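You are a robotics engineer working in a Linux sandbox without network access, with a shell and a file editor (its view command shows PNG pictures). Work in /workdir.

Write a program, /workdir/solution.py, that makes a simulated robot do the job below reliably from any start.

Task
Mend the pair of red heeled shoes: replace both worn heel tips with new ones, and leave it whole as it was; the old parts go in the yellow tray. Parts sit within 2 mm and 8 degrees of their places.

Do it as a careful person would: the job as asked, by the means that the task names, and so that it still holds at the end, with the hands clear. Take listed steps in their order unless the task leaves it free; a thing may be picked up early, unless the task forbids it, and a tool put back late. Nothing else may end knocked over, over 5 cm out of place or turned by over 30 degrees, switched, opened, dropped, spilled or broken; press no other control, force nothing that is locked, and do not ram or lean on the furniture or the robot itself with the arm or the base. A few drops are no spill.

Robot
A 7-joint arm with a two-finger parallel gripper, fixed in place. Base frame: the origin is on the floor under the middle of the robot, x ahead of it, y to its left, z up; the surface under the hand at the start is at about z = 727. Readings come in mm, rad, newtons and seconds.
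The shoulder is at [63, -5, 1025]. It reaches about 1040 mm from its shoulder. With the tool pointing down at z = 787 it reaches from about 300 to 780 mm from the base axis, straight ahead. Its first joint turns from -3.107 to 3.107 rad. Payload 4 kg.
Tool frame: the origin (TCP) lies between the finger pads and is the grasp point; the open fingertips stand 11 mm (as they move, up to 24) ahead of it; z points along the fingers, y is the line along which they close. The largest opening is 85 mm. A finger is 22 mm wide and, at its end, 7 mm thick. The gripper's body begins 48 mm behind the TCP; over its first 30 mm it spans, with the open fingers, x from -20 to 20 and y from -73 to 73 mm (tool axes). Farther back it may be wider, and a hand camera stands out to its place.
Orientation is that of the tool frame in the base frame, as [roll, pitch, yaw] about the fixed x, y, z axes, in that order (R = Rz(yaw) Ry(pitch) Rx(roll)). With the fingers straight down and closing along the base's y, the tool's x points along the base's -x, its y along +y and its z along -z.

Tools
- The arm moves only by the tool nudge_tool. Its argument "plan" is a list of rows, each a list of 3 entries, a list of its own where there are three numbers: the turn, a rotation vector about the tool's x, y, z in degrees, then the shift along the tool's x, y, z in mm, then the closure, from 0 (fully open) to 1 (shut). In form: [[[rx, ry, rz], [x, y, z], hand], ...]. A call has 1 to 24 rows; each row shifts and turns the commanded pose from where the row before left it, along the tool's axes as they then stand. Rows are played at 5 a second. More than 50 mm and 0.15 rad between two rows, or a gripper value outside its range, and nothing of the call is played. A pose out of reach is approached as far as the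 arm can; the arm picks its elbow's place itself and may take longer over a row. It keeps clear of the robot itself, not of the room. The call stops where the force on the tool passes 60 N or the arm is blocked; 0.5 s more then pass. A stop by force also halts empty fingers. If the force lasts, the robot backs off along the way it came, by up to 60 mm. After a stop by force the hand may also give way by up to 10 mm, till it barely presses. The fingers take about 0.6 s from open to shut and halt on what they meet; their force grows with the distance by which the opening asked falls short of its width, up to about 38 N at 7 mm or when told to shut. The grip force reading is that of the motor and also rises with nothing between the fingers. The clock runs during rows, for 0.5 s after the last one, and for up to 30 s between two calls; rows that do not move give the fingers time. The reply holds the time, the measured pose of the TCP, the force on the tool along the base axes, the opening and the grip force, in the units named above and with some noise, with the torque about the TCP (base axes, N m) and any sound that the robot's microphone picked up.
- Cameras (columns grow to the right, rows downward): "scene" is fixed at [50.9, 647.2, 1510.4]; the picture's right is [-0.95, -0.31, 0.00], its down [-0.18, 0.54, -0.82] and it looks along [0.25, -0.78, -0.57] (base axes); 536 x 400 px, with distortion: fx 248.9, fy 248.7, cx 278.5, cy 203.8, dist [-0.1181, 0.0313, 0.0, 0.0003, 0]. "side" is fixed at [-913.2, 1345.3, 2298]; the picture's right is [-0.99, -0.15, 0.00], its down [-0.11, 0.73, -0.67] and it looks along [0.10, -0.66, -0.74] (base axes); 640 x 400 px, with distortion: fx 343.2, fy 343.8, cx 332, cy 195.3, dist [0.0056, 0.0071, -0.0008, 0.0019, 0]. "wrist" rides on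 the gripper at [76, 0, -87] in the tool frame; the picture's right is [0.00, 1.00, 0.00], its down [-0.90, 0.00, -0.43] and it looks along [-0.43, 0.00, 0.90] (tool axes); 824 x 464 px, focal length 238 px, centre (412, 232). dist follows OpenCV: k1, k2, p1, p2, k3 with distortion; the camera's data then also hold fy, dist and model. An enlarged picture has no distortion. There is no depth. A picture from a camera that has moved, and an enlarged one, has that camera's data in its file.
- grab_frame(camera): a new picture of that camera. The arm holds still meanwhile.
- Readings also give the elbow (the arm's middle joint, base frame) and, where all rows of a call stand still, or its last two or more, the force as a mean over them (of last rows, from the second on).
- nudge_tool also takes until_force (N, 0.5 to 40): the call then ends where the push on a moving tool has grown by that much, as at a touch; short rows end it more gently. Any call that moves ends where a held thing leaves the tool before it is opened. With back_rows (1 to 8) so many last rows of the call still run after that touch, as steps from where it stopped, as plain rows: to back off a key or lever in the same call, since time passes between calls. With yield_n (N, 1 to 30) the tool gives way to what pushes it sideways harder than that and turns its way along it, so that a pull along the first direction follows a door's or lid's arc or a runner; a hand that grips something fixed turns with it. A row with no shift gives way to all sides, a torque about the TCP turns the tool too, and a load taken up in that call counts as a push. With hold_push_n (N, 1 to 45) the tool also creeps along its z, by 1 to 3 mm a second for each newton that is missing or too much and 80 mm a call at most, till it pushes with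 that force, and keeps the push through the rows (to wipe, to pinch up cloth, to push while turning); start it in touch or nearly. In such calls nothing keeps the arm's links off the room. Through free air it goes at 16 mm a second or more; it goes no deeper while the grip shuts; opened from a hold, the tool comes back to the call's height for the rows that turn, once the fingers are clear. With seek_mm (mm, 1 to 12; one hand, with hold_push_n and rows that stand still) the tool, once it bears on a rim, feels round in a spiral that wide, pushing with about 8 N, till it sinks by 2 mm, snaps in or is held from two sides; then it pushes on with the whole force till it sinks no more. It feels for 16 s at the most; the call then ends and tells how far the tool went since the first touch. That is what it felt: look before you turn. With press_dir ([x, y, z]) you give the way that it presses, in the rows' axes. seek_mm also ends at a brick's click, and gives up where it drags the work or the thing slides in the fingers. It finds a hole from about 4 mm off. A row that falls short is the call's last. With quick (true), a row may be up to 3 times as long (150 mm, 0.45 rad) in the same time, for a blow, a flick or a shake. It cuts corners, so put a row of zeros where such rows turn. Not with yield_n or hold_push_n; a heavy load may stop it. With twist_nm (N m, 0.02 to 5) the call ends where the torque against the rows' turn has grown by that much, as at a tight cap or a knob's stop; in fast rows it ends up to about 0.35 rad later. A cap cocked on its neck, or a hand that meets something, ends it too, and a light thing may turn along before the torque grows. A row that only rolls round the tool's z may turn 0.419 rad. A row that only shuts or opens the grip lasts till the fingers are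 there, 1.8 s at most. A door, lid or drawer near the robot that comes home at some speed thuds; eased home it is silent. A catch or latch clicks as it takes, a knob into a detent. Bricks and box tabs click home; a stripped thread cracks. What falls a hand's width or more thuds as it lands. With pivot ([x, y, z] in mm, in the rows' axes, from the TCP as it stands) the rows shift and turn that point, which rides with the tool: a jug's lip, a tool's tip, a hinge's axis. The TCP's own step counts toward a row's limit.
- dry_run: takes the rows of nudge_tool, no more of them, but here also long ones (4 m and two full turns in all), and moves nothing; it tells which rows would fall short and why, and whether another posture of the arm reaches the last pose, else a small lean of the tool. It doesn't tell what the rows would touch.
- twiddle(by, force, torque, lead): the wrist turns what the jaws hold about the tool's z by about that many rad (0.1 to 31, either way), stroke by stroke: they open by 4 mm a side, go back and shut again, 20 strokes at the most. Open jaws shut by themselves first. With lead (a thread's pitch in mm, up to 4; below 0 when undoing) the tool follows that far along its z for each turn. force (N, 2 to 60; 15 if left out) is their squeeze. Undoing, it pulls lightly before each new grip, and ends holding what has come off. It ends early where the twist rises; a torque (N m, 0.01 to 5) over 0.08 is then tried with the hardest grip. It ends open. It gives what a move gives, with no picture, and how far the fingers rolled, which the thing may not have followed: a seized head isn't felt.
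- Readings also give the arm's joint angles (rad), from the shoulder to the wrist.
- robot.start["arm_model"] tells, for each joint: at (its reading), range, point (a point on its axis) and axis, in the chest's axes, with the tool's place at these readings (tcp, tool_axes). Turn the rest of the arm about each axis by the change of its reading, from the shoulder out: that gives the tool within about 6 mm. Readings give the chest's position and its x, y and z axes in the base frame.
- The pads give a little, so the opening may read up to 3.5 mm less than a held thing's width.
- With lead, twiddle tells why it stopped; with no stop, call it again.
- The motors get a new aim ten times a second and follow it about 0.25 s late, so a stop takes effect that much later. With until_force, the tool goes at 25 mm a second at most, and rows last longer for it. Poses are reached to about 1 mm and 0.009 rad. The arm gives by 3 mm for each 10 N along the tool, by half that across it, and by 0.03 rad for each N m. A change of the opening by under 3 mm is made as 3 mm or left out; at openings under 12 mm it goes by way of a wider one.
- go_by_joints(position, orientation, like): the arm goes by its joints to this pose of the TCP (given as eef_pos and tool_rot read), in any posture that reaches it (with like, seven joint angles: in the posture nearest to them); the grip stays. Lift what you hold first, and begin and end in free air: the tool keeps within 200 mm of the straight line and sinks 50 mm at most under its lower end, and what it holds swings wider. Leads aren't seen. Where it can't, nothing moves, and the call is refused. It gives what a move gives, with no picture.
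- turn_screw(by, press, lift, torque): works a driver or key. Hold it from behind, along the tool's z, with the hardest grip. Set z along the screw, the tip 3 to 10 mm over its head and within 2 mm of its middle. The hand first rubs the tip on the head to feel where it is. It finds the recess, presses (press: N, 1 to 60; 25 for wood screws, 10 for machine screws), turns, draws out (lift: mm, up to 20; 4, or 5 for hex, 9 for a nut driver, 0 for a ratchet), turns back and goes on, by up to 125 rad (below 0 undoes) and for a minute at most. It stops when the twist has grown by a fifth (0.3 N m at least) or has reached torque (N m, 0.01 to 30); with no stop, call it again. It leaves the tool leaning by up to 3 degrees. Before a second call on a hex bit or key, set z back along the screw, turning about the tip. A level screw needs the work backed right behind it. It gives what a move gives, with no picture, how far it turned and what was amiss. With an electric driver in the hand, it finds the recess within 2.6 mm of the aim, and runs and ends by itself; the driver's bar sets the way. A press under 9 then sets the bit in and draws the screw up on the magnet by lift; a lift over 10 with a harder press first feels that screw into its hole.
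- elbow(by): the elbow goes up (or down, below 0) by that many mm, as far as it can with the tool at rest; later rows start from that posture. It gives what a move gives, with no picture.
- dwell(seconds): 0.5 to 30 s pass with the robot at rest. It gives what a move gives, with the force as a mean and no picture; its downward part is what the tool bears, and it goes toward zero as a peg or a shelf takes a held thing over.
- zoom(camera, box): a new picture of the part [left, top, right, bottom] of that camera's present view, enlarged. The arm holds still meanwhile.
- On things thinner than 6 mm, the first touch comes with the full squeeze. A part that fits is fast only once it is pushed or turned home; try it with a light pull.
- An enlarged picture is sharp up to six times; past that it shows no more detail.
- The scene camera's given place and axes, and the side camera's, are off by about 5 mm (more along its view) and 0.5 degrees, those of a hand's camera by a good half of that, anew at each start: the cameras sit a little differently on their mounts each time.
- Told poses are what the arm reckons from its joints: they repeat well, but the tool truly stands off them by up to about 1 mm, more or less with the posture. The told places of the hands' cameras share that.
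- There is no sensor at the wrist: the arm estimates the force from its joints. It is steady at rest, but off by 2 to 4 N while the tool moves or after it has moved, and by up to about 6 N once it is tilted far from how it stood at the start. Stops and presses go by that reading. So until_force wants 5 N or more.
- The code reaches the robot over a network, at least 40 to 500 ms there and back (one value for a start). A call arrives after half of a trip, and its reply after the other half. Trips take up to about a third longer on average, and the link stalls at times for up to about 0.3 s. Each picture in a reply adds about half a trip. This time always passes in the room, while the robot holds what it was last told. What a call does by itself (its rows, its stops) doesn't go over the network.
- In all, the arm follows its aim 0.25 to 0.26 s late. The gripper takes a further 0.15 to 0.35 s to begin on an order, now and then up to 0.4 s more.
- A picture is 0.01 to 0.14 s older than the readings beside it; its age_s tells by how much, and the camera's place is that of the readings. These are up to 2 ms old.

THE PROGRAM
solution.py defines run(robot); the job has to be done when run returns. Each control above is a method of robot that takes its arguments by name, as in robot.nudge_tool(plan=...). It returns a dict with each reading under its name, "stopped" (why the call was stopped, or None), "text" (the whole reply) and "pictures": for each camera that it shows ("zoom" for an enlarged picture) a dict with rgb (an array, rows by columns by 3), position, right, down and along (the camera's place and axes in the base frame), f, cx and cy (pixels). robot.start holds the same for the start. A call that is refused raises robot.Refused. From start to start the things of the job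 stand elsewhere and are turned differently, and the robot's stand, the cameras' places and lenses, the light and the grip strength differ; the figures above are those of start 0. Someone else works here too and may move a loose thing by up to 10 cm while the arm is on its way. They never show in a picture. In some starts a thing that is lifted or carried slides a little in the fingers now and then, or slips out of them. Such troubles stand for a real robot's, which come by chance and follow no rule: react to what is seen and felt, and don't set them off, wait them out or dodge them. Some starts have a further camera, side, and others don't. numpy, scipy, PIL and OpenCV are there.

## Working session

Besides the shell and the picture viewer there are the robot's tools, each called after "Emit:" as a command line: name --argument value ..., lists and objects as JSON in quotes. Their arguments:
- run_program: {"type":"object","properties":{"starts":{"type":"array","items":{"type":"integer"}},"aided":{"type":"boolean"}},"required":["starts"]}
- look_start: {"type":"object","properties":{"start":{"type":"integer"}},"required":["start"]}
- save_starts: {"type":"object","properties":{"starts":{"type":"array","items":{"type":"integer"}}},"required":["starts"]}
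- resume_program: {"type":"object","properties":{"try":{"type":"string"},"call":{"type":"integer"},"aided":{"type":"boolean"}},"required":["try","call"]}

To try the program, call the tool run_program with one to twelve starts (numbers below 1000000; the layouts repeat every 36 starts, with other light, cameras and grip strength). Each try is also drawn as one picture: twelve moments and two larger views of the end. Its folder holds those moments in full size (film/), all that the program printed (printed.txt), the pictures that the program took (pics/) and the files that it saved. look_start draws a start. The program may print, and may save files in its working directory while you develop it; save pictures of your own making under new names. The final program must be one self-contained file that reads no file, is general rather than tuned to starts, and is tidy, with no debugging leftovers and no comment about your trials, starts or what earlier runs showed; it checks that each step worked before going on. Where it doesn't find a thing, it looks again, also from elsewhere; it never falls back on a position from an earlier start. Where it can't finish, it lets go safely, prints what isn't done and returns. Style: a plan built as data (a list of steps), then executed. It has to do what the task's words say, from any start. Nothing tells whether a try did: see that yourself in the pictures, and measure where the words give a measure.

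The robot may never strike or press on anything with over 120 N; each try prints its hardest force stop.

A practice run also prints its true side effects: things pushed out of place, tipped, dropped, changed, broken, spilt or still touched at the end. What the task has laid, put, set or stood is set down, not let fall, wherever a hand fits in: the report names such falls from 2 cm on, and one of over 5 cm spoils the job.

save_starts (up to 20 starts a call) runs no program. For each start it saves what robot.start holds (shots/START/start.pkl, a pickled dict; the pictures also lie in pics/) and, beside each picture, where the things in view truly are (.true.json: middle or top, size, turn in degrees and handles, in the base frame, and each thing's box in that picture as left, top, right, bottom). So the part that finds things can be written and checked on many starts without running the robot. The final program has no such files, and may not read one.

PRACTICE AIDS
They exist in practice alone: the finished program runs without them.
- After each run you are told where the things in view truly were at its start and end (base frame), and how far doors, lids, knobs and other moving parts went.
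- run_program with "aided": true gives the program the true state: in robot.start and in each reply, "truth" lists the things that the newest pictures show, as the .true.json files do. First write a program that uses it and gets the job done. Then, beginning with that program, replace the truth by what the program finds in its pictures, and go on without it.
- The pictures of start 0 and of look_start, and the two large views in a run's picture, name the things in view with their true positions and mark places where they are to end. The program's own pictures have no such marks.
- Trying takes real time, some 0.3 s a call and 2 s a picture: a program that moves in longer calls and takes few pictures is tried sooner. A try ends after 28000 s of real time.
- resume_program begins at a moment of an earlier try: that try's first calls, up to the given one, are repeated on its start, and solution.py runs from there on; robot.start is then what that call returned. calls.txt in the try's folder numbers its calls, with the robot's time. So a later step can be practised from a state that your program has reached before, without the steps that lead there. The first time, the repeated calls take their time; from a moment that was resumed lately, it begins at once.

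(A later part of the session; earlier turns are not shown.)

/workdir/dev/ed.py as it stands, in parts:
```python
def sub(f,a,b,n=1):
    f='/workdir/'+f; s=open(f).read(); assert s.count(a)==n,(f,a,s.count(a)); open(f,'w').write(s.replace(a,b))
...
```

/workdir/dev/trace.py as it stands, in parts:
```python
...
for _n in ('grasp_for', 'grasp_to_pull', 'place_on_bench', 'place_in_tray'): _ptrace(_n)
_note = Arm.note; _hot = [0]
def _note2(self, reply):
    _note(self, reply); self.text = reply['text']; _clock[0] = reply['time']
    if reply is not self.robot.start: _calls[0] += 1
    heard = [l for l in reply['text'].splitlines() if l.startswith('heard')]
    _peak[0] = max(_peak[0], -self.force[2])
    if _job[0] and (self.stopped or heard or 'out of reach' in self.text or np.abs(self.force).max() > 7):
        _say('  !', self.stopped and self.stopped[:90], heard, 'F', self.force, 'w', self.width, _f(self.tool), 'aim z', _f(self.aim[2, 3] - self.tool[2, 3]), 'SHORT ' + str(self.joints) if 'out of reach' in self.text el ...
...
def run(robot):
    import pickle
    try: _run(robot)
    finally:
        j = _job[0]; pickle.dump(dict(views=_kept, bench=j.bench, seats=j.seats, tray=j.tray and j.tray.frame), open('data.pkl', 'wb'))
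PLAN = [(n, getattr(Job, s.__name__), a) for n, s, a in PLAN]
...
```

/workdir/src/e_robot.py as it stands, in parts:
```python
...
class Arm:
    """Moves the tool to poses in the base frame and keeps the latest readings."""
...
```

View /workdir/runs/049_start81/film.png

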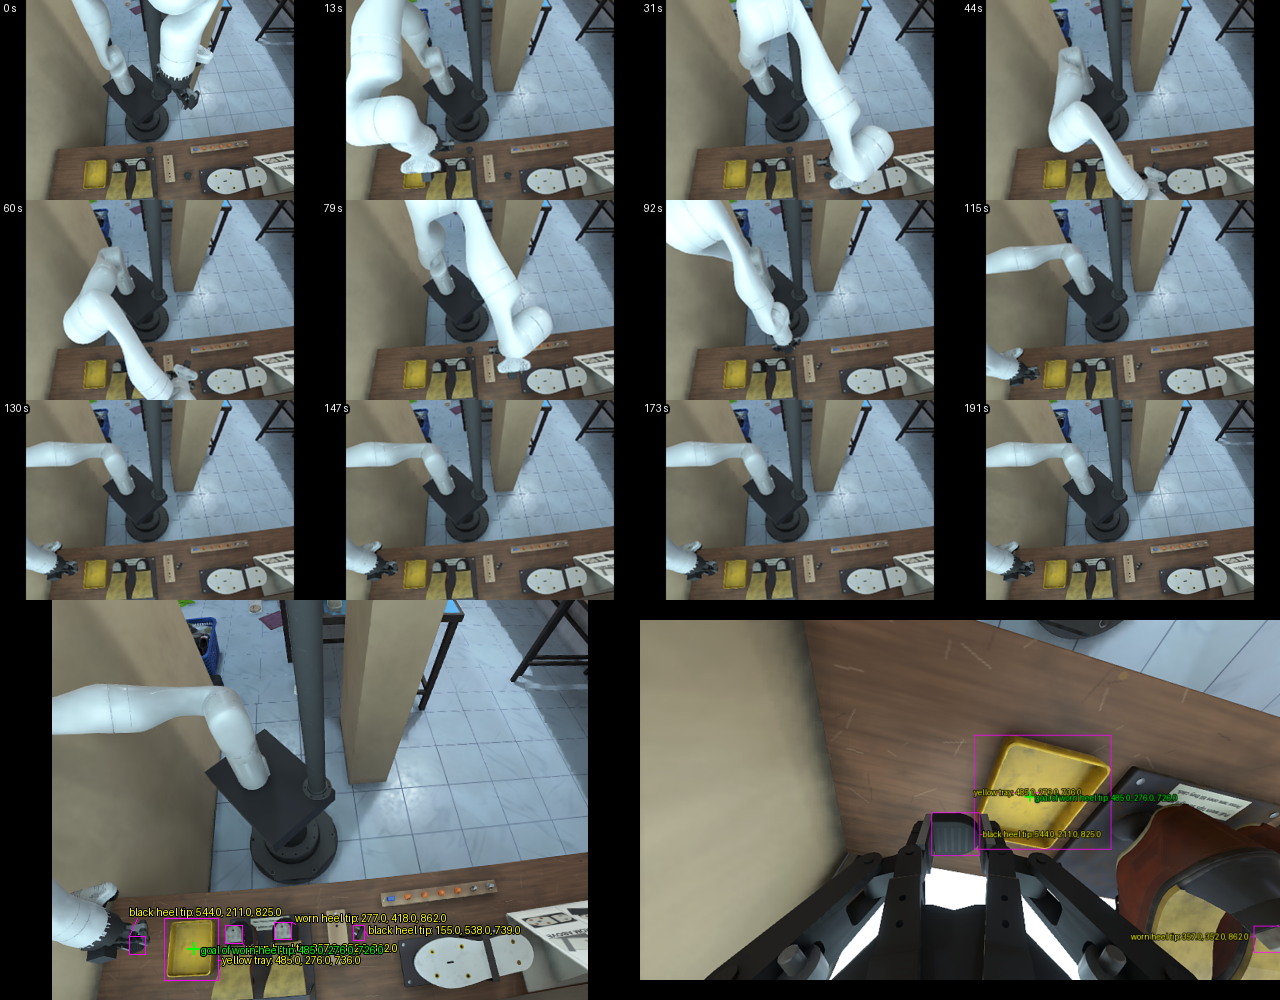

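```bash
cd /workdir && sed -n 48,60p runs/049_start81/calls.txt | cut -c1-400; cat dev/common.py; cat dev/ed.py; cat build.sh; cat src/c_find.py
```

```text
48 75.8 s zoom
49 78.9 s nudge_tool
50 79.1 s zoom
51 86.8 s nudge_tool
52 88.3 s nudge_tool
53 90.8 s nudge_tool
54 90.9 s zoom
55 92.4 s nudge_tool
56 94.1 s nudge_tool
57 95.8 s nudge_tool
58 100.9 s nudge_tool
59 104.4 s nudge_tool
60 104.6 s zoom
import pickle, glob, sys, os, time, json
from PIL import Image
src=''.join(open(f).read() for f in sorted(glob.glob('/workdir/src/[a-z]_*.py')))
open('/workdir/dev/_all.py','w').write(src)
exec(compile(src,'/workdir/dev/_all.py','exec'))
np.set_printoptions(precision=2, suppress=True, linewidth=200)
def load(run,n): return pickle.load(open(f'/workdir/runs/{run}/{n}.pkl','rb'))
def pic(r):
    p=r['pictures']; return p.get('zoom') or p.get('wrist')
CAM=pose([75.98,-.87,-86.15],rot(rotvec(np.array([[0,1,0],[-.9026,0,-.4304],[-.4304,0,.9026]]).T)))
def draw(view,model,frame,im=None,col=None):
    im=view.rgb.copy() if im is None else im
    rows=model(apply(inverse(frame),view.eye))
    for u,r in zip(view.project(apply(frame,rows[:,:3])),rows):
        if np.abs(u).max()<5000: cv2.circle(im,(int(u[0]*16),int(u[1]*16)),16,col or [(255,0,0),(0,255,255),(255,255,0),(0,255,0)][int(r[7])],-1,cv2.LINE_AA,4)
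    return im
def show(ims,nc,name='a',k=1):
    h=max(i.shape[0] for i in ims); w=max(i.shape[1] for i in ims)
    M=np.zeros((h*((len(ims)+nc-1)//nc),w*nc,3),np.uint8)
    for i,im in enumerate(ims): M[(i//nc)*h:(i//nc)*h+im.shape[0],(i%nc)*w:(i%nc)*w+im.shape[1]]=im
    if k!=1: M=cv2.resize(M,None,fx=k,fy=k,interpolation=cv2.INTER_AREA)
    Image.fromarray(M).save(f'/workdir/v/{name}.png')
def fmt(T): return f'{T[:3,3]} rpy {Rotation.from_matrix(T[:3,:3]).as_euler("xyz",degrees=True)}'
def unpack(e):
    F,f,c,png=e; v=View(dict(position=F[:3,3],right=F[:3,0],down=F[:3,1],along=F[:3,2],f=f,cx=c[0]+.5,cy=c[1]+.5,rgb=cv2.imdecode(png,1))); return v
def data(run):
    D=pickle.load(open(f'/workdir/runs/{run}/data.pkl','rb'))
    return {k:(unpack(e) if isinstance(e,tuple) else e) for k,e in D.items()}
def wire(view,F,boxes,im=None,col=(0,255,0)):
    im=(255*(view.rgb/255.)**.7).astype('u1') if im is None else im
    for b in boxes:
        C=np.array(list(itertools.product(b[0:2],b[2:4],b[4:6])),float)
        for i in range(8):
            for k in (1,2,4):
                if not i&k:
                    P=apply(F,np.linspace(C[i],C[i|k],30)); P=P[(P-view.eye)@view.frame[:3,2]>20]
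                    if len(P)>1: cv2.polylines(im,[(view.project(P)*16).astype('i4')],False,col,1,cv2.LINE_AA,4)
    return im
def rundata(run):
    D=pickle.load(open(f'/workdir/runs/{run}/data.pkl','rb')); V={}
    for k,e in D['views'].items():
        v=unpack(e[:4]); v.tool,v.width,v.args=e[4:]; V[k]=v
    D['views']=V; return D
def bright(im,g=.6): return (255*(im/255.)**g).astype('u1')
def sub(f,a,b,n=1):
    f='/workdir/'+f; s=open(f).read(); assert s.count(a)==n,(f,a,s.count(a)); open(f,'w').write(s.replace(a,b))
def between(f,a,b,new):
    f='/workdir/'+f; s=open(f).read(); i=s.index(a); j=s.index(b,i) if b else len(s); open(f,'w').write(s[:i]+new+s[j:])
A,B,C,D,E,F,G=['src/'+n+'.py' for n in 'a_head b_vision c_find d_space e_robot f_plan g_job'.split()]
#!/bin/bash
cd /workdir
if [ "$1" = final ]; then cat src/[a-z]_*.py > solution.py; else cat src/[a-z]_*.py dev/trace.py > solution.py; fi
python -c "import ast;ast.parse(open('solution.py').read())" && python -m pyflakes solution.py 2>/dev/null; wc -l solution.py
# ---------------------------------------------------------------- finding things

def blob_score(image, spacing, inner, outer, spare):
    """By how much a disc outshines its surround, leaving out the spare worst of 12 directions."""
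    core = cv2.GaussianBlur(image, (0, 0), 0.5 * inner / spacing)
    soft = cv2.GaussianBlur(image, (0, 0), 3 / spacing)
    ring = [ndimage.shift(soft, np.round(outer / spacing * np.array([np.cos(a), np.sin(a)])), order=0, mode="nearest")
            for a in np.arange(12) * np.pi / 6]
    return core - np.sort(ring, 0)[11 - spare]


def bench_guesses(view, count):
    """Bench frames that fit two pale spots with dark between them and tan soles ahead, best first."""
    grid = plane_grid(pose((0, 0, BENCH_HEIGHT + TREAD_HEIGHT)), np.arange(0, 860, 2.0), np.arange(-800, 800, 2.0))
    pixels = view.project(grid)
    tone = view.read(view.tone, pixels)
    score = blob_score(1.5 * tone[..., 2] - 0.5 * tone[..., 0], 2.0, 13, 25, 1) * view.inside(pixels, 3)
    spots = [(score[i, j], grid[i, j]) for i, j in peaks(score, 13, 60) if score[i, j] > 0.1]
    ranked = []
    for (a, right), (b, left) in itertools.permutations(spots, 2):
        misfit = abs(np.linalg.norm(left - right) - HEEL_GAP)
        if misfit < 14:
            across = unit(left - right)
            treads = pose((left + right) / 2, np.array([np.cross(across, Z), across, Z]).T)
            probes = plane_grid(shifted(treads, -8 * Z), (0, 90, 105, 120), (-HEEL_GAP / 2, 0, HEEL_GAP / 2))
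            colour = view.read(view.tone, view.project(probes))
            soles, tips = colour[1:, ::2].mean(0), colour[0, ::2].mean(0)
            tan = np.minimum(soles[:, 0] - soles[:, 2] - tips[0] + tips[2], soles[:, 0] - colour[0, 1, 0]).min()
            ranked.append((min(a, b, 0.7) + min(tan, 0.6) - misfit / 50, shifted(treads, -TREAD_HEIGHT * Z)))
    return [frame for _, frame in sorted(ranked, key=lambda entry: -entry[0])[:count]]


def seat_of(bench, side):
    """The pose of a tip that sits on the left (1) or right (-1) heel."""
    return bench @ pose((0, side * HEEL_GAP / 2, TREAD_HEIGHT))


def bench_under(seats):
    left, right = seats[LEFT][:3, 3], seats[RIGHT][:3, 3]
    across = left - right
    return pose((left + right) / 2 - TREAD_HEIGHT * Z, rot(np.arctan2(-across[0], across[1]) * Z))


def find_upright(view, model, guess, play, turn, lift=UPRIGHT[2]):
    """Fit a level thing that lies within play mm sideways, lift mm in height and turn rad of the guess."""
    shifts = lattice((X, Y), (play, play), 1.0)
    _, best = max((scan(view, model, guess @ pose(axes=rot(angle * Z)), shifts, 0.8)
                   for angle in np.arange(-turn, turn + 0.01, 0.08)), key=lambda result: result[0])
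    return fit([view], model, best, (*UPRIGHT[:2], lift, *UPRIGHT[3:]), (2.5, 2, 1.5, 1, 0.7, 0.5))


def bench_grid(view, room):
    """Points 2 mm apart just over the bench, their log colours, and which of them are in plain sight."""
    grid = plane_grid(shifted(room.bench, 14 * Z), np.arange(-150, 240, 2.0), np.arange(-480, 760, 2.0))
    pixels, local = view.project(grid), apply(inverse(room.bench), grid)
    shown = view.inside(pixels, 3) & (pixels[..., 1] < view.centre[1] + 0.06 * view.f)  # the fingers begin there
    shown &= ((local[..., :2] > BENCH_TOP[0:4:2]) & (local[..., :2] < BENCH_TOP[1:4:2])).all(-1)
    shown[shown] = in_sight(view.eye, grid[shown], room.bench, TALL)
    return grid, view.read(view.tone, pixels), shown


def yellowness(tone):
    return tone[..., 1] - tone[..., 2]


def tray_pattern(points):
    """For points in the tray's frame: 1 in a band inside its outline, -1 in a band outside it, else 0."""
    depth = (TRAY_HALF - np.abs(points[..., :2])).min(-1) + 2
    return (np.clip(depth / 2, -1, 1) * (depth < 16) * (depth > -14)).astype(np.float32)


def find_tray(view, room):
    """The yellow tray, or None."""
    grid, tone, shown = bench_grid(view, room)
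    if not shown.any():
        return None
    yellow = yellowness(tone)
    image = (np.clip(yellow - np.median(yellow[shown]), 0, 0.3) - 0.05) * shown
    span = np.arange(-100, 101, 2.0)

    def best_place(yaw):
        kernel = tray_pattern(plane_grid(pose(axes=rot(-yaw * Z)), span, span))
        score = cv2.filter2D(image, -1, kernel, borderType=cv2.BORDER_CONSTANT)
        place = grid[np.unravel_index(np.argmax(score), score.shape)] - 14 * Z
        return score.max(), pose(place, room.bench[:3, :3] @ rot(yaw * Z)), np.count_nonzero(kernel)

    _, frame, whole = max(map(best_place, np.radians(np.arange(-90, 90, 3))), key=lambda result: result[0])
    pattern = tray_pattern(apply(inverse(frame), grid)) * shown
    inside, outside = yellow[pattern > 0], yellow[pattern < 0]
    if min(len(inside), len(outside)) < 0.18 * whole or np.median(inside) - np.median(outside) < 0.12:
        return None
    level = (np.median(inside) + np.median(outside)) / 2
    if min(np.mean(inside > level), np.mean(outside < level)) < 0.75:
        return None
    return Tray(frame, np.count_nonzero(pattern) / whole, level)


def tray_misfit(view, tray):
    """The share of the picture round the tray that is yellow where it should not be, or the other way round."""
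    span = np.arange(-110, 111, 4.0)
    grid = plane_grid(tray.frame, span, span)
    pixels = view.project(grid)
    shown = view.inside(pixels, 3) & (pixels[..., 1] < view.centre[1] - 0.1 * view.f)
    yellow = yellowness(view.read(view.tone, pixels)) > tray.level
    return np.count_nonzero(shown & (yellow == in_sight(view.eye, grid, tray.frame, TRAY))) / (shown.sum() + 1)


def is_over(tray, point):
    return tray is not None and (np.abs(apply(inverse(tray.frame), point)[:2]) < TRAY_HALF).all()


def tip_spots(view, room, kind):
    """Points where a loose tip of this kind may lie, with a score each, best first."""
    grid, tone, shown = bench_grid(view, room)
    image = 0.5 * tone[..., 2] - tone[..., 0] if kind == NEW else tone[..., 2]
    if kind == NEW and shown.any():
        below = view.eye + (grid - view.eye) * (view.eye[2] - room.bench[2, 3]) / (view.eye[2] - grid[0, 0, 2])
        plain = ndimage.binary_erosion(shown & in_sight(view.eye, below, room.bench, DARK))
        image = np.maximum(image - np.median(image[shown]), 0) * plain
    score = blob_score(image, 2.0, 13, 28, 3) * ndimage.binary_erosion(shown)
    return [(score[i, j], grid[i, j]) for i, j in peaks(score, 15, 30) if score[i, j] > 0.05]


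def evidence(view, model, frame):
    """How many of the model's edge samples the picture bears out, less a toll on all of them."""
    rows = model(apply(inverse(frame), view.eye))
    return (agreement(view, model, frame) - 0.5) * np.count_nonzero(rows[:, 7] != CREASE)


def face_tone(view, frame):
    """The log brightness of the plate."""
    span = np.linspace(-11, 11, 12)
    pixels = view.project(plane_grid(frame @ pose(Sketches.MIDDLE), span, span))
    return float(np.median(view.read(view.tone, pixels)[..., 2]))


def find_tip(view, room, sketches, near, expected=()):
    """The likeliest pose of a tip that lies about this point, perhaps in one of the expected poses."""
    def merit(frame):
        hull = apply(frame, TIP_HULL)
        afloat, sunk = room.distance(hull, 20), room.bench[2, 3] - hull[:, 2].min()
        return evidence(view, sketches.model, frame) - 2 * max(afloat - 3, sunk - 3, 0)

    best = max((fit([view], sketches.model, guess, (5, 5, 4, 0.2, 0.2, 0.2), (2.5, 2, 1.5, 1, 1, 0.7, 0.5, 0.5))
                for guess in itertools.chain(expected, sketches.guesses(view, near))), key=merit)
    upward = best[:3, np.argmax(np.abs(best[2, :3]))]
    flat = pose(best[:3, 3], rot(np.cross(upward, Z) * np.sign(upward[2])) @ best[:3, :3])
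    flat = fit([view], sketches.model, flat, UPRIGHT, (1.5, 1, 0.7, 0.5))
    return flat if merit(flat) > merit(best) - 2.5 else best


def find_held(view, plain_model, tool, guess):
    """The pose of a tip that is squashed between the pads and may have slid or swung, and how well it fits."""
    axes = tool[:3, :3]
    line = axes[:, 1] @ guess[:3, :3]

    def model(eye):
        rows = plain_model(eye)
        rows[:, :3] -= SQUASH * np.outer((rows[:, :3] - Sketches.MIDDLE) @ line, line)
        return rows

    guess = shifted(guess, -((apply(guess, Sketches.MIDDLE) - tool[:3, 3]) @ axes[:, 1]) * axes[:, 1])
    shifts = lattice(axes.T[::2], (9, 9), 1.0)
    starts = sorted((scan(view, model, nudged(guess, np.append(np.zeros(3), swing * axes[:, 1])), shifts)
                     for swing in np.arange(-0.6, 0.61, 0.1)), key=lambda result: -result[0])
    restraint = np.kron(np.eye(2), axes.T) / np.array([3, 1, 3, 0.05, 0.1, 0.05])[:, None]
    fits = [fit([view], model, start, restraint, (2, 1.5, 1, 0.7, 0.5, 0.5))
            for start in [guess] + [start for _, start in starts[:5]]]
    frame = max(fits, key=lambda frame: agreement(view, model, frame, range(4)) - 0.005 * apart(frame, guess)[0])
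    return frame, agreement(view, model, frame)
```

```bash
cd /workdir/dev && python - <<'E'
from ed import *
sub('dev/trace.py',"    if reply is not self.robot.start: _calls[0] += 1\n","    if reply is not self.robot.start: _calls[0] += 1\n    _states.append((_calls[0], reply['time'], self.tool, list(self.joints), list(reply['elbow']), bool(self.stopped), bool(_job[0] and _job[0].held), list(_poses)))\n    _poses.clear()\n")
sub('dev/trace.py',"_note = Arm.note; _hot = [0]","""_states = []; _poses = []
_play = Arm.play
def _play2(self, poses, *a, **k):
    for first in range(0, len(poses), 24):
        _poses[:] = poses[first:first + 24]
        if not _play(self, poses[first:first + 24], *a, **k): return False
    return True
Arm.play = _play2
_note = Arm.note; _hot = [0]""")
sub('dev/trace.py',"dict(views=_kept,","dict(views=_kept, states=_states, start={k: v for k, v in robot.start.items() if k != 'pictures'},")
E
cd .. && ./build.sh
```

```text
1902 solution.py
```

Emit:
run_program --starts '[92]'

```text
start 92: the program ran to its end; ended at 185 s after 113 calls; force stops 0; side effects: none; picture: runs/050_start92/film.png
truly, at the start (base frame, mm): black heel tip middle [547.0, 173.0, 745.0], turned 172.0 degrees; black heel tip middle [529.0, 3.0, 745.0], turned 75.0 degrees; worn heel tip middle [602.0, 0.0, 875.0], turned 2.0 degrees; worn heel tip middle [598.0, 104.0, 875.0], turned 2.0 degrees; scrap top [629.0, -147.0, 739.0], turned -88.0 degrees; yellow tray middle [629.0, -147.0, 749.0], turned -88.0 degrees
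truly, at the end (base frame, mm): black heel tip middle [598.0, 104.0, 875.0], turned 2.0 degrees; black heel tip middle [602.0, 0.0, 875.0], turned 2.0 degrees; worn heel tip middle [657.0, -147.0, 749.0], turned 2.0 degrees; worn heel tip middle [596.0, -149.0, 749.0], turned 2.0 degrees; scrap top [629.0, -147.0, 739.0], turned -88.0 degrees; yellow tray middle [629.0, -147.0, 749.0], turned -88.0 degrees; blue centre cleat middle [533.0, 367.0, 753.0], turned -88.0 degrees; short orange stud middle [531.0, 413.0, 755.0], turned -88.0 degrees
Both heels have new tips, and the worn ones are in the yellow tray.
```

Emit:
run_program --starts '[93,94,95,96,97,98,99,100,101,102,103,104]'

```text
start 93: the program ran to its end; ended at 214 s after 133 calls; force stops 0; side effects: none; picture: runs/051_start93/film.png
truly, at the start (base frame, mm): black heel tip middle [693.0, 211.0, 735.0], turned -28.0 degrees; black heel tip middle [659.0, 82.0, 734.0], turned 72.0 degrees; worn heel tip middle [627.0, -97.0, 864.0], turned -4.0 degrees; worn heel tip middle [633.0, 7.0, 864.0], turned -4.0 degrees; scrap top [639.0, -246.0, 728.0], turned -94.0 degrees
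truly, at the end (base frame, mm): black heel tip middle [634.0, 7.0, 864.0], turned -4.0 degrees; black heel tip middle [627.0, -97.0, 864.0], turned -4.0 degrees; worn heel tip middle [666.0, -247.0, 739.0], turned -3.0 degrees; worn heel tip middle [608.0, -245.0, 739.0], turned -3.0 degrees; scrap top [639.0, -246.0, 728.0], turned -94.0 degrees; yellow tray middle [639.0, -246.0, 738.0], turned -94.0 degrees; blue centre cleat middle [595.0, 275.0, 743.0], turned -94.0 degrees; short orange stud middle [598.0, 321.0, 744.0], turned -94.0 degrees
Both heels have new tips, and the worn ones are in the yellow tray.

start 94: the program ran to its end; ended at 372 s after 202 calls; force stops 0; side effects: none; picture: runs/051_start94/film.png
truly, at the start (base frame, mm): black heel tip middle [580.0, 353.0, 736.0], turned -143.0 degrees; black heel tip middle [494.0, 116.0, 735.0], turned 112.0 degrees; worn heel tip middle [606.0, 92.0, 866.0], turned 49.0 degrees; worn heel tip middle [528.0, 161.0, 866.0], turned 49.0 degrees; scrap top [732.0, 11.0, 730.0], turned -41.0 degrees; yellow tray middle [732.0, 11.0, 740.0], turned -41.0 degrees
truly, at the end (base frame, mm): black heel tip middle [606.0, 92.0, 866.0], turned 49.0 degrees; black heel tip middle [528.0, 161.0, 866.0], turned 49.0 degrees; worn heel tip middle [749.0, 38.0, 740.0], turned -42.0 degrees; worn heel tip middle [708.0, -13.0, 740.0], turned 49.0 degrees; scrap top [732.0, 11.0, 730.0], turned -41.0 degrees; yellow tray middle [732.0, 11.0, 740.0], turned -41.0 degrees; blue centre cleat middle [293.0, 295.0, 744.0], turned -41.0 degrees; short orange stud middle [258.0, 325.0, 746.0], turned -41.0 degrees
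Trying again: the tip is no longer where it lay.
Both heels have new tips, and the worn ones are in the yellow tray.

start 95: the program ran to its end; ended at 198 s after 129 calls; force stops 0; side effects: none; picture: runs/051_start95/film.png
truly, at the start (base frame, mm): black heel tip middle [326.0, 380.0, 748.0], turned -3.0 degrees; black heel tip middle [239.0, 419.0, 751.0], turned 134.0 degrees; worn heel tip middle [409.0, 222.0, 879.0], turned 44.0 degrees; worn heel tip middle [337.0, 297.0, 879.0], turned 44.0 degrees; scrap top [528.0, 131.0, 743.0], turned -46.0 degrees
truly, at the end (base frame, mm): black heel tip middle [409.0, 223.0, 879.0], turned 44.0 degrees; black heel tip middle [337.0, 298.0, 879.0], turned 44.0 degrees; worn heel tip middle [545.0, 148.0, 753.0], turned 44.0 degrees; worn heel tip middle [502.0, 106.0, 753.0], turned 44.0 degrees; scrap top [528.0, 131.0, 743.0], turned -46.0 degrees; yellow tray middle [528.0, 131.0, 753.0], turned -46.0 degrees; blue centre cleat middle [113.0, 450.0, 757.0], turned -46.0 degrees; short orange stud middle [81.0, 483.0, 759.0], turned -46.0 degrees
Both heels have new tips, and the worn ones are in the yellow tray.

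start 96: the program ran to its end; ended at 183 s after 113 calls; force stops 0; side effects: none; picture: runs/051_start96/film.png
truly, at the start (base frame, mm): black heel tip middle [471.0, 459.0, 745.0], turned -158.0 degrees; black heel tip middle [537.0, 518.0, 745.0], turned 96.0 degrees; worn heel tip middle [547.0, 167.0, 875.0], turned 7.0 degrees; worn heel tip middle [535.0, 271.0, 875.0], turned 7.0 degrees; scrap top [587.0, 23.0, 739.0], turned -83.0 degrees
truly, at the end (base frame, mm): black heel tip middle [535.0, 271.0, 875.0], turned 7.0 degrees; black heel tip middle [548.0, 167.0, 875.0], turned 7.0 degrees; worn heel tip middle [617.0, 26.0, 749.0], turned 7.0 degrees; worn heel tip middle [557.0, 18.0, 749.0], turned 7.0 degrees; scrap top [587.0, 23.0, 739.0], turned -83.0 degrees; yellow tray middle [587.0, 23.0, 749.0], turned -83.0 degrees; blue centre cleat middle [449.0, 527.0, 754.0], turned -83.0 degrees; short orange stud middle [443.0, 573.0, 755.0], turned -83.0 degrees
Both heels have new tips, and the worn ones are in the yellow tray.

start 97: the program ran to its end; ended at 207 s after 147 calls; force stops 0; side effects: none; picture: runs/051_start97/film.png
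truly, at the start (base frame, mm): black heel tip middle [512.0, -113.0, 750.0], turned -159.0 degrees; black heel tip middle [532.0, 48.0, 749.0], turned -33.0 degrees; worn heel tip middle [577.0, -106.0, 880.0], turned -5.0 degrees; worn heel tip middle [586.0, -2.0, 880.0], turned -5.0 degrees; scrap top [587.0, -255.0, 744.0], turned -95.0 degrees
truly, at the end (base frame, mm): black heel tip middle [587.0, -2.0, 880.0], turned -5.0 degrees; black heel tip middle [578.0, -106.0, 880.0], turned -5.0 degrees; worn heel tip middle [616.0, -257.0, 754.0], turned -5.0 degrees; worn heel tip middle [558.0, -252.0, 754.0], turned -5.0 degrees; scrap top [587.0, -255.0, 744.0], turned -95.0 degrees; yellow tray middle [587.0, -255.0, 754.0], turned -95.0 degrees; blue centre cleat middle [553.0, 266.0, 758.0], turned -95.0 degrees; short orange stud middle [557.0, 312.0, 760.0], turned -95.0 degrees
Both heels have new tips, and the worn ones are in the yellow tray.

start 98: the program ran to its end; ended at 223 s after 133 calls; force stops 0; side effects: none; picture: runs/051_start98/film.png
truly, at the start (base frame, mm): black heel tip middle [166.0, 517.0, 743.0], turned 138.0 degrees; black heel tip middle [62.0, 497.0, 743.0], turned -104.0 degrees; worn heel tip middle [354.0, 410.0, 872.0], turned 95.0 degrees; worn heel tip middle [250.0, 401.0, 872.0], turned 95.0 degrees; scrap top [499.0, 446.0, 736.0], turned 5.0 degrees; short orange stud middle [-54.0, 317.0, 752.0], turned 5.0 degrees; blue centre cleat middle [-9.0, 321.0, 751.0], turned 5.0 degrees; short orange stud middle [-100.0, 312.0, 752.0], turned 5.0 degrees; short orange stud middle [-146.0, 308.0, 752.0], turned 5.0 degrees; short orange stud middle [-192.0, 304.0, 752.0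], turned 5.0 degrees
truly, at the end (base frame, mm): black heel tip middle [354.0, 410.0, 872.0], turned 95.0 degrees; black heel tip middle [250.0, 400.0, 873.0], turned 95.0 degrees; worn heel tip middle [497.0, 475.0, 747.0], turned 95.0 degrees; worn heel tip middle [503.0, 415.0, 747.0], turned 96.0 degrees; scrap top [499.0, 446.0, 736.0], turned 5.0 degrees; yellow tray middle [499.0, 446.0, 746.0], turned 5.0 degrees; blue centre cleat middle [-9.0, 321.0, 751.0], turned 5.0 degrees; short orange stud middle [-54.0, 317.0, 752.0], turned 5.0 degrees
Both heels have new tips, and the worn ones are in the yellow tray.

start 99: the program ran to its end; ended at 192 s after 117 calls; force stops 0; side effects: none; picture: runs/051_start99/film.png
truly, at the start (base frame, mm): black heel tip middle [603.0, 254.0, 746.0], turned 141.0 degrees; black heel tip middle [436.0, -18.0, 746.0], turned -71.0 degrees; worn heel tip middle [501.0, 16.0, 876.0], turned 0.0 degrees; worn heel tip middle [501.0, 120.0, 876.0], turned 0.0 degrees; scrap top [525.0, -132.0, 740.0], turned -90.0 degrees; yellow tray middle [525.0, -132.0, 750.0], turned -90.0 degrees
truly, at the end (base frame, mm): black heel tip middle [502.0, 16.0, 876.0], turned 0.0 degrees; black heel tip middle [501.0, 120.0, 876.0], turned 0.0 degrees; worn heel tip middle [556.0, -131.0, 750.0], turned 0.0 degrees; worn heel tip middle [496.0, -132.0, 750.0], turned 0.0 degrees; scrap top [525.0, -132.0, 740.0], turned -90.0 degrees; yellow tray middle [525.0, -132.0, 750.0], turned -90.0 degrees; blue centre cleat middle [443.0, 385.0, 755.0], turned -90.0 degrees; short orange stud middle [443.0, 431.0, 756.0], turned -90.0 degrees
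Both heels have new tips, and the worn ones are in the yellow tray.

start 100: the program ran to its end; ended at 242 s after 137 calls; force stops 0; side effects: none; picture: runs/051_start100/film.png
truly, at the start (base frame, mm): black heel tip middle [351.0, 321.0, 733.0], turned -14.0 degrees; black heel tip middle [356.0, 536.0, 733.0], turned 50.0 degrees; worn heel tip middle [530.0, 375.0, 863.0], turned 85.0 degrees; worn heel tip middle [426.0, 384.0, 863.0], turned 85.0 degrees; scrap top [679.0, 386.0, 727.0], turned -5.0 degrees; short orange stud middle [66.0, 356.0, 743.0], turned -5.0 degrees; short orange stud middle [111.0, 353.0, 743.0], turned -5.0 degrees; short orange stud middle [20.0, 360.0, 743.0], turned -5.0 degrees; blue centre cleat middle [157.0, 349.0, 741.0], turned -5.0 degrees; short orange stud middle [-26.0, 363.0, 743.0], turned -5.0 degrees
truly, at the end (base frame, mm): black heel tip middle [426.0, 384.0, 863.0], turned 86.0 degrees; black heel tip middle [530.0, 375.0, 863.0], turned 85.0 degrees; worn heel tip middle [685.0, 410.0, 736.0], turned 174.0 degrees; worn heel tip middle [672.0, 357.0, 736.0], turned 85.0 degrees; scrap top [679.0, 386.0, 727.0], turned -5.0 degrees; yellow tray middle [679.0, 386.0, 737.0], turned -5.0 degrees; blue centre cleat middle [157.0, 349.0, 741.0], turned -5.0 degrees; short orange stud middle [111.0, 353.0, 743.0], turned -5.0 degrees
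Both heels have new tips, and the worn ones are in the yellow tray.

start 101: the program ran to its end; ended at 199 s after 132 calls; force stops 0; side effects: none; picture: runs/051_start101/film.png
truly, at the start (base frame, mm): black heel tip middle [713.0, 320.0, 739.0], turned -123.0 degrees; black heel tip middle [649.0, 280.0, 739.0], turned -145.0 degrees; worn heel tip middle [595.0, -22.0, 868.0], turned 3.0 degrees; worn heel tip middle [590.0, 82.0, 868.0], turned 3.0 degrees; scrap top [625.0, -169.0, 732.0], turned -87.0 degrees; blue centre cleat middle [521.0, 343.0, 747.0], turned -87.0 degrees; short orange stud middle [519.0, 389.0, 748.0], turned -87.0 degrees; short orange stud middle [516.0, 435.0, 748.0], turned -87.0 degrees
truly, at the end (base frame, mm): black heel tip middle [596.0, -22.0, 868.0], turned 3.0 degrees; black heel tip middle [590.0, 82.0, 868.0], turned 3.0 degrees; worn heel tip middle [652.0, -169.0, 743.0], turned 3.0 degrees; worn heel tip middle [596.0, -171.0, 743.0], turned 3.0 degrees; scrap top [625.0, -169.0, 732.0], turned -87.0 degrees; yellow tray middle [625.0, -169.0, 742.0], turned -87.0 degrees; blue centre cleat middle [521.0, 343.0, 747.0], turned -87.0 degrees; short orange stud middle [519.0, 389.0, 748.0], turned -87.0 degrees
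Both heels have new tips, and the worn ones are in the yellow tray.

start 102: the program ran to its end; ended at 302 s after 225 calls; force stops 0; side effects: none; picture: runs/051_start102/film.png
truly, at the start (base frame, mm): black heel tip middle [359.0, 503.0, 740.0], turned -45.0 degrees; black heel tip middle [523.0, 278.0, 741.0], turned 107.0 degrees; worn heel tip middle [522.0, 347.0, 871.0], turned 84.0 degrees; worn heel tip middle [418.0, 358.0, 871.0], turned 84.0 degrees; scrap top [671.0, 353.0, 735.0], turned -6.0 degrees; yellow tray middle [671.0, 353.0, 745.0], turned -6.0 degrees
truly, at the end (base frame, mm): black heel tip middle [418.0, 358.0, 870.0], turned 84.0 degrees; black heel tip middle [231.0, 379.0, 741.0], turned 0.0 degrees; worn heel tip middle [678.0, 383.0, 745.0], turned 173.0 degrees; worn heel tip middle [667.0, 322.0, 745.0], turned 84.0 degrees; scrap top [671.0, 353.0, 735.0], turned -6.0 degrees; blue centre cleat middle [149.0, 331.0, 749.0], turned -6.0 degrees; short orange stud middle [103.0, 336.0, 751.0], turned -6.0 degrees; short orange stud middle [57.0, 341.0, 751.0], turned -6.0 degrees
Trying again: the tip is no longer where it lay.
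Trying again: row 1 steps farther than a row can; nothing moved.
Trying again: the arm did not get through (out of reach).
Trying again: the arm did not get through (out of reach).
Trying again: 410.54366366682723 is not a number from -400 to 400.
Trying again: 439.2421692704204 is not a number from -400 to 400.
Trying again: 466.18460986092055 is not a number from -400 to 400.
Trying again: 466.18460986092055 is not a number from -400 to 400.
Trying again: 466.18460986092055 is not a number from -400 to 400.
Trying again: row 1 steps farther than a row can; nothing moved.
Trying again: 426.3094700295843 is not a number from -400 to 400.
Trying again: 426.3094700295843 is not a number from -400 to 400.
Trying again: 426.3094700295843 is not a number from -400 to 400.
Trying again: 426.3094700295843 is not a number from -400 to 400.
Trying again: 426.3094700295843 is not a number from -400 to 400.
Trying again: 426.3094700295843 is not a number from -400 to 400.
Trying again: 426.3094700295843 is not a number from -400 to 400.
Trying again: 426.3094700295843 is not a number from -400 to 400.
Trying again: 426.3094700295843 is not a number from -400 to 400.
Trying again: 426.3094700295843 is not a number from -400 to 400.
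Trying again: 426.3094700295843 is not a number from -400 to 400.
Trying again: 426.3094700295843 is not a number from -400 to 400.
Trying again: 426.3094700295843 is not a number from -400 to 400.
Trying again: 426.3094700295843 is not a number from -400 to 400.
Trying again: 426.3094700295843 is not a number from -400 to 400.
Not done: fit a new tip on the right heel (466.18460986092055 is not a number from -400 to 400).
Not done: see that the worn tips are still in the tray (426.3094700295843 is not a number from -400 to 400).
Not done: take the hand clear (426.3094700295843 is not a number from -400 to 400).

start 103: the program ran to its end; ended at 210 s after 132 calls; force stops 0; side effects: none; picture: runs/051_start103/film.png
truly, at the start (base frame, mm): black heel tip middle [266.0, 463.0, 747.0], turned 178.0 degrees; black heel tip middle [314.0, 600.0, 748.0], turned -85.0 degrees; worn heel tip middle [403.0, 345.0, 877.0], turned 47.0 degrees; worn heel tip middle [328.0, 416.0, 877.0], turned 47.0 degrees; scrap top [526.0, 259.0, 741.0], turned -43.0 degrees; blue centre cleat middle [97.0, 557.0, 756.0], turned -43.0 degrees; short orange stud middle [63.0, 589.0, 757.0], turned -43.0 degrees; short orange stud middle [30.0, 620.0, 757.0], turned -43.0 degrees
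truly, at the end (base frame, mm): black heel tip middle [404.0, 345.0, 878.0], turned 47.0 degrees; black heel tip middle [328.0, 416.0, 877.0], turned 47.0 degrees; worn heel tip middle [544.0, 278.0, 752.0], turned 47.0 degrees; worn heel tip middle [502.0, 234.0, 752.0], turned 47.0 degrees; scrap top [526.0, 259.0, 741.0], turned -43.0 degrees; yellow tray middle [526.0, 259.0, 751.0], turned -43.0 degrees; blue centre cleat middle [97.0, 557.0, 756.0], turned -43.0 degrees; short orange stud middle [63.0, 589.0, 757.0], turned -43.0 degrees
Both heels have new tips, and the worn ones are in the yellow tray.

start 104: the program ran to its end; ended at 174 s after 120 calls; force stops 0; side effects: none; picture: runs/051_start104/film.png
truly, at the start (base frame, mm): black heel tip middle [293.0, 649.0, 745.0], turned 65.0 degrees; black heel tip middle [420.0, 286.0, 744.0], turned -174.0 degrees; worn heel tip middle [448.0, 341.0, 875.0], turned 51.0 degrees; worn heel tip middle [367.0, 406.0, 875.0], turned 51.0 degrees; scrap top [578.0, 266.0, 739.0], turned -39.0 degrees; blue centre cleat middle [125.0, 528.0, 753.0], turned -39.0 degrees; short orange stud middle [89.0, 557.0, 755.0], turned -39.0 degrees
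truly, at the end (base frame, mm): black heel tip middle [448.0, 341.0, 875.0], turned 51.0 degrees; black heel tip middle [367.0, 406.0, 875.0], turned 51.0 degrees; worn heel tip middle [593.0, 286.0, 749.0], turned 51.0 degrees; worn heel tip middle [556.0, 240.0, 749.0], turned 51.0 degrees; scrap top [578.0, 266.0, 739.0], turned -39.0 degrees; yellow tray middle [578.0, 266.0, 749.0], turned -39.0 degrees; blue centre cleat middle [125.0, 528.0, 753.0], turned -39.0 degrees; short orange stud middle [89.0, 557.0, 755.0], turned -39.0 degrees
Both heels have new tips, and the worn ones are in the yellow tray.
```

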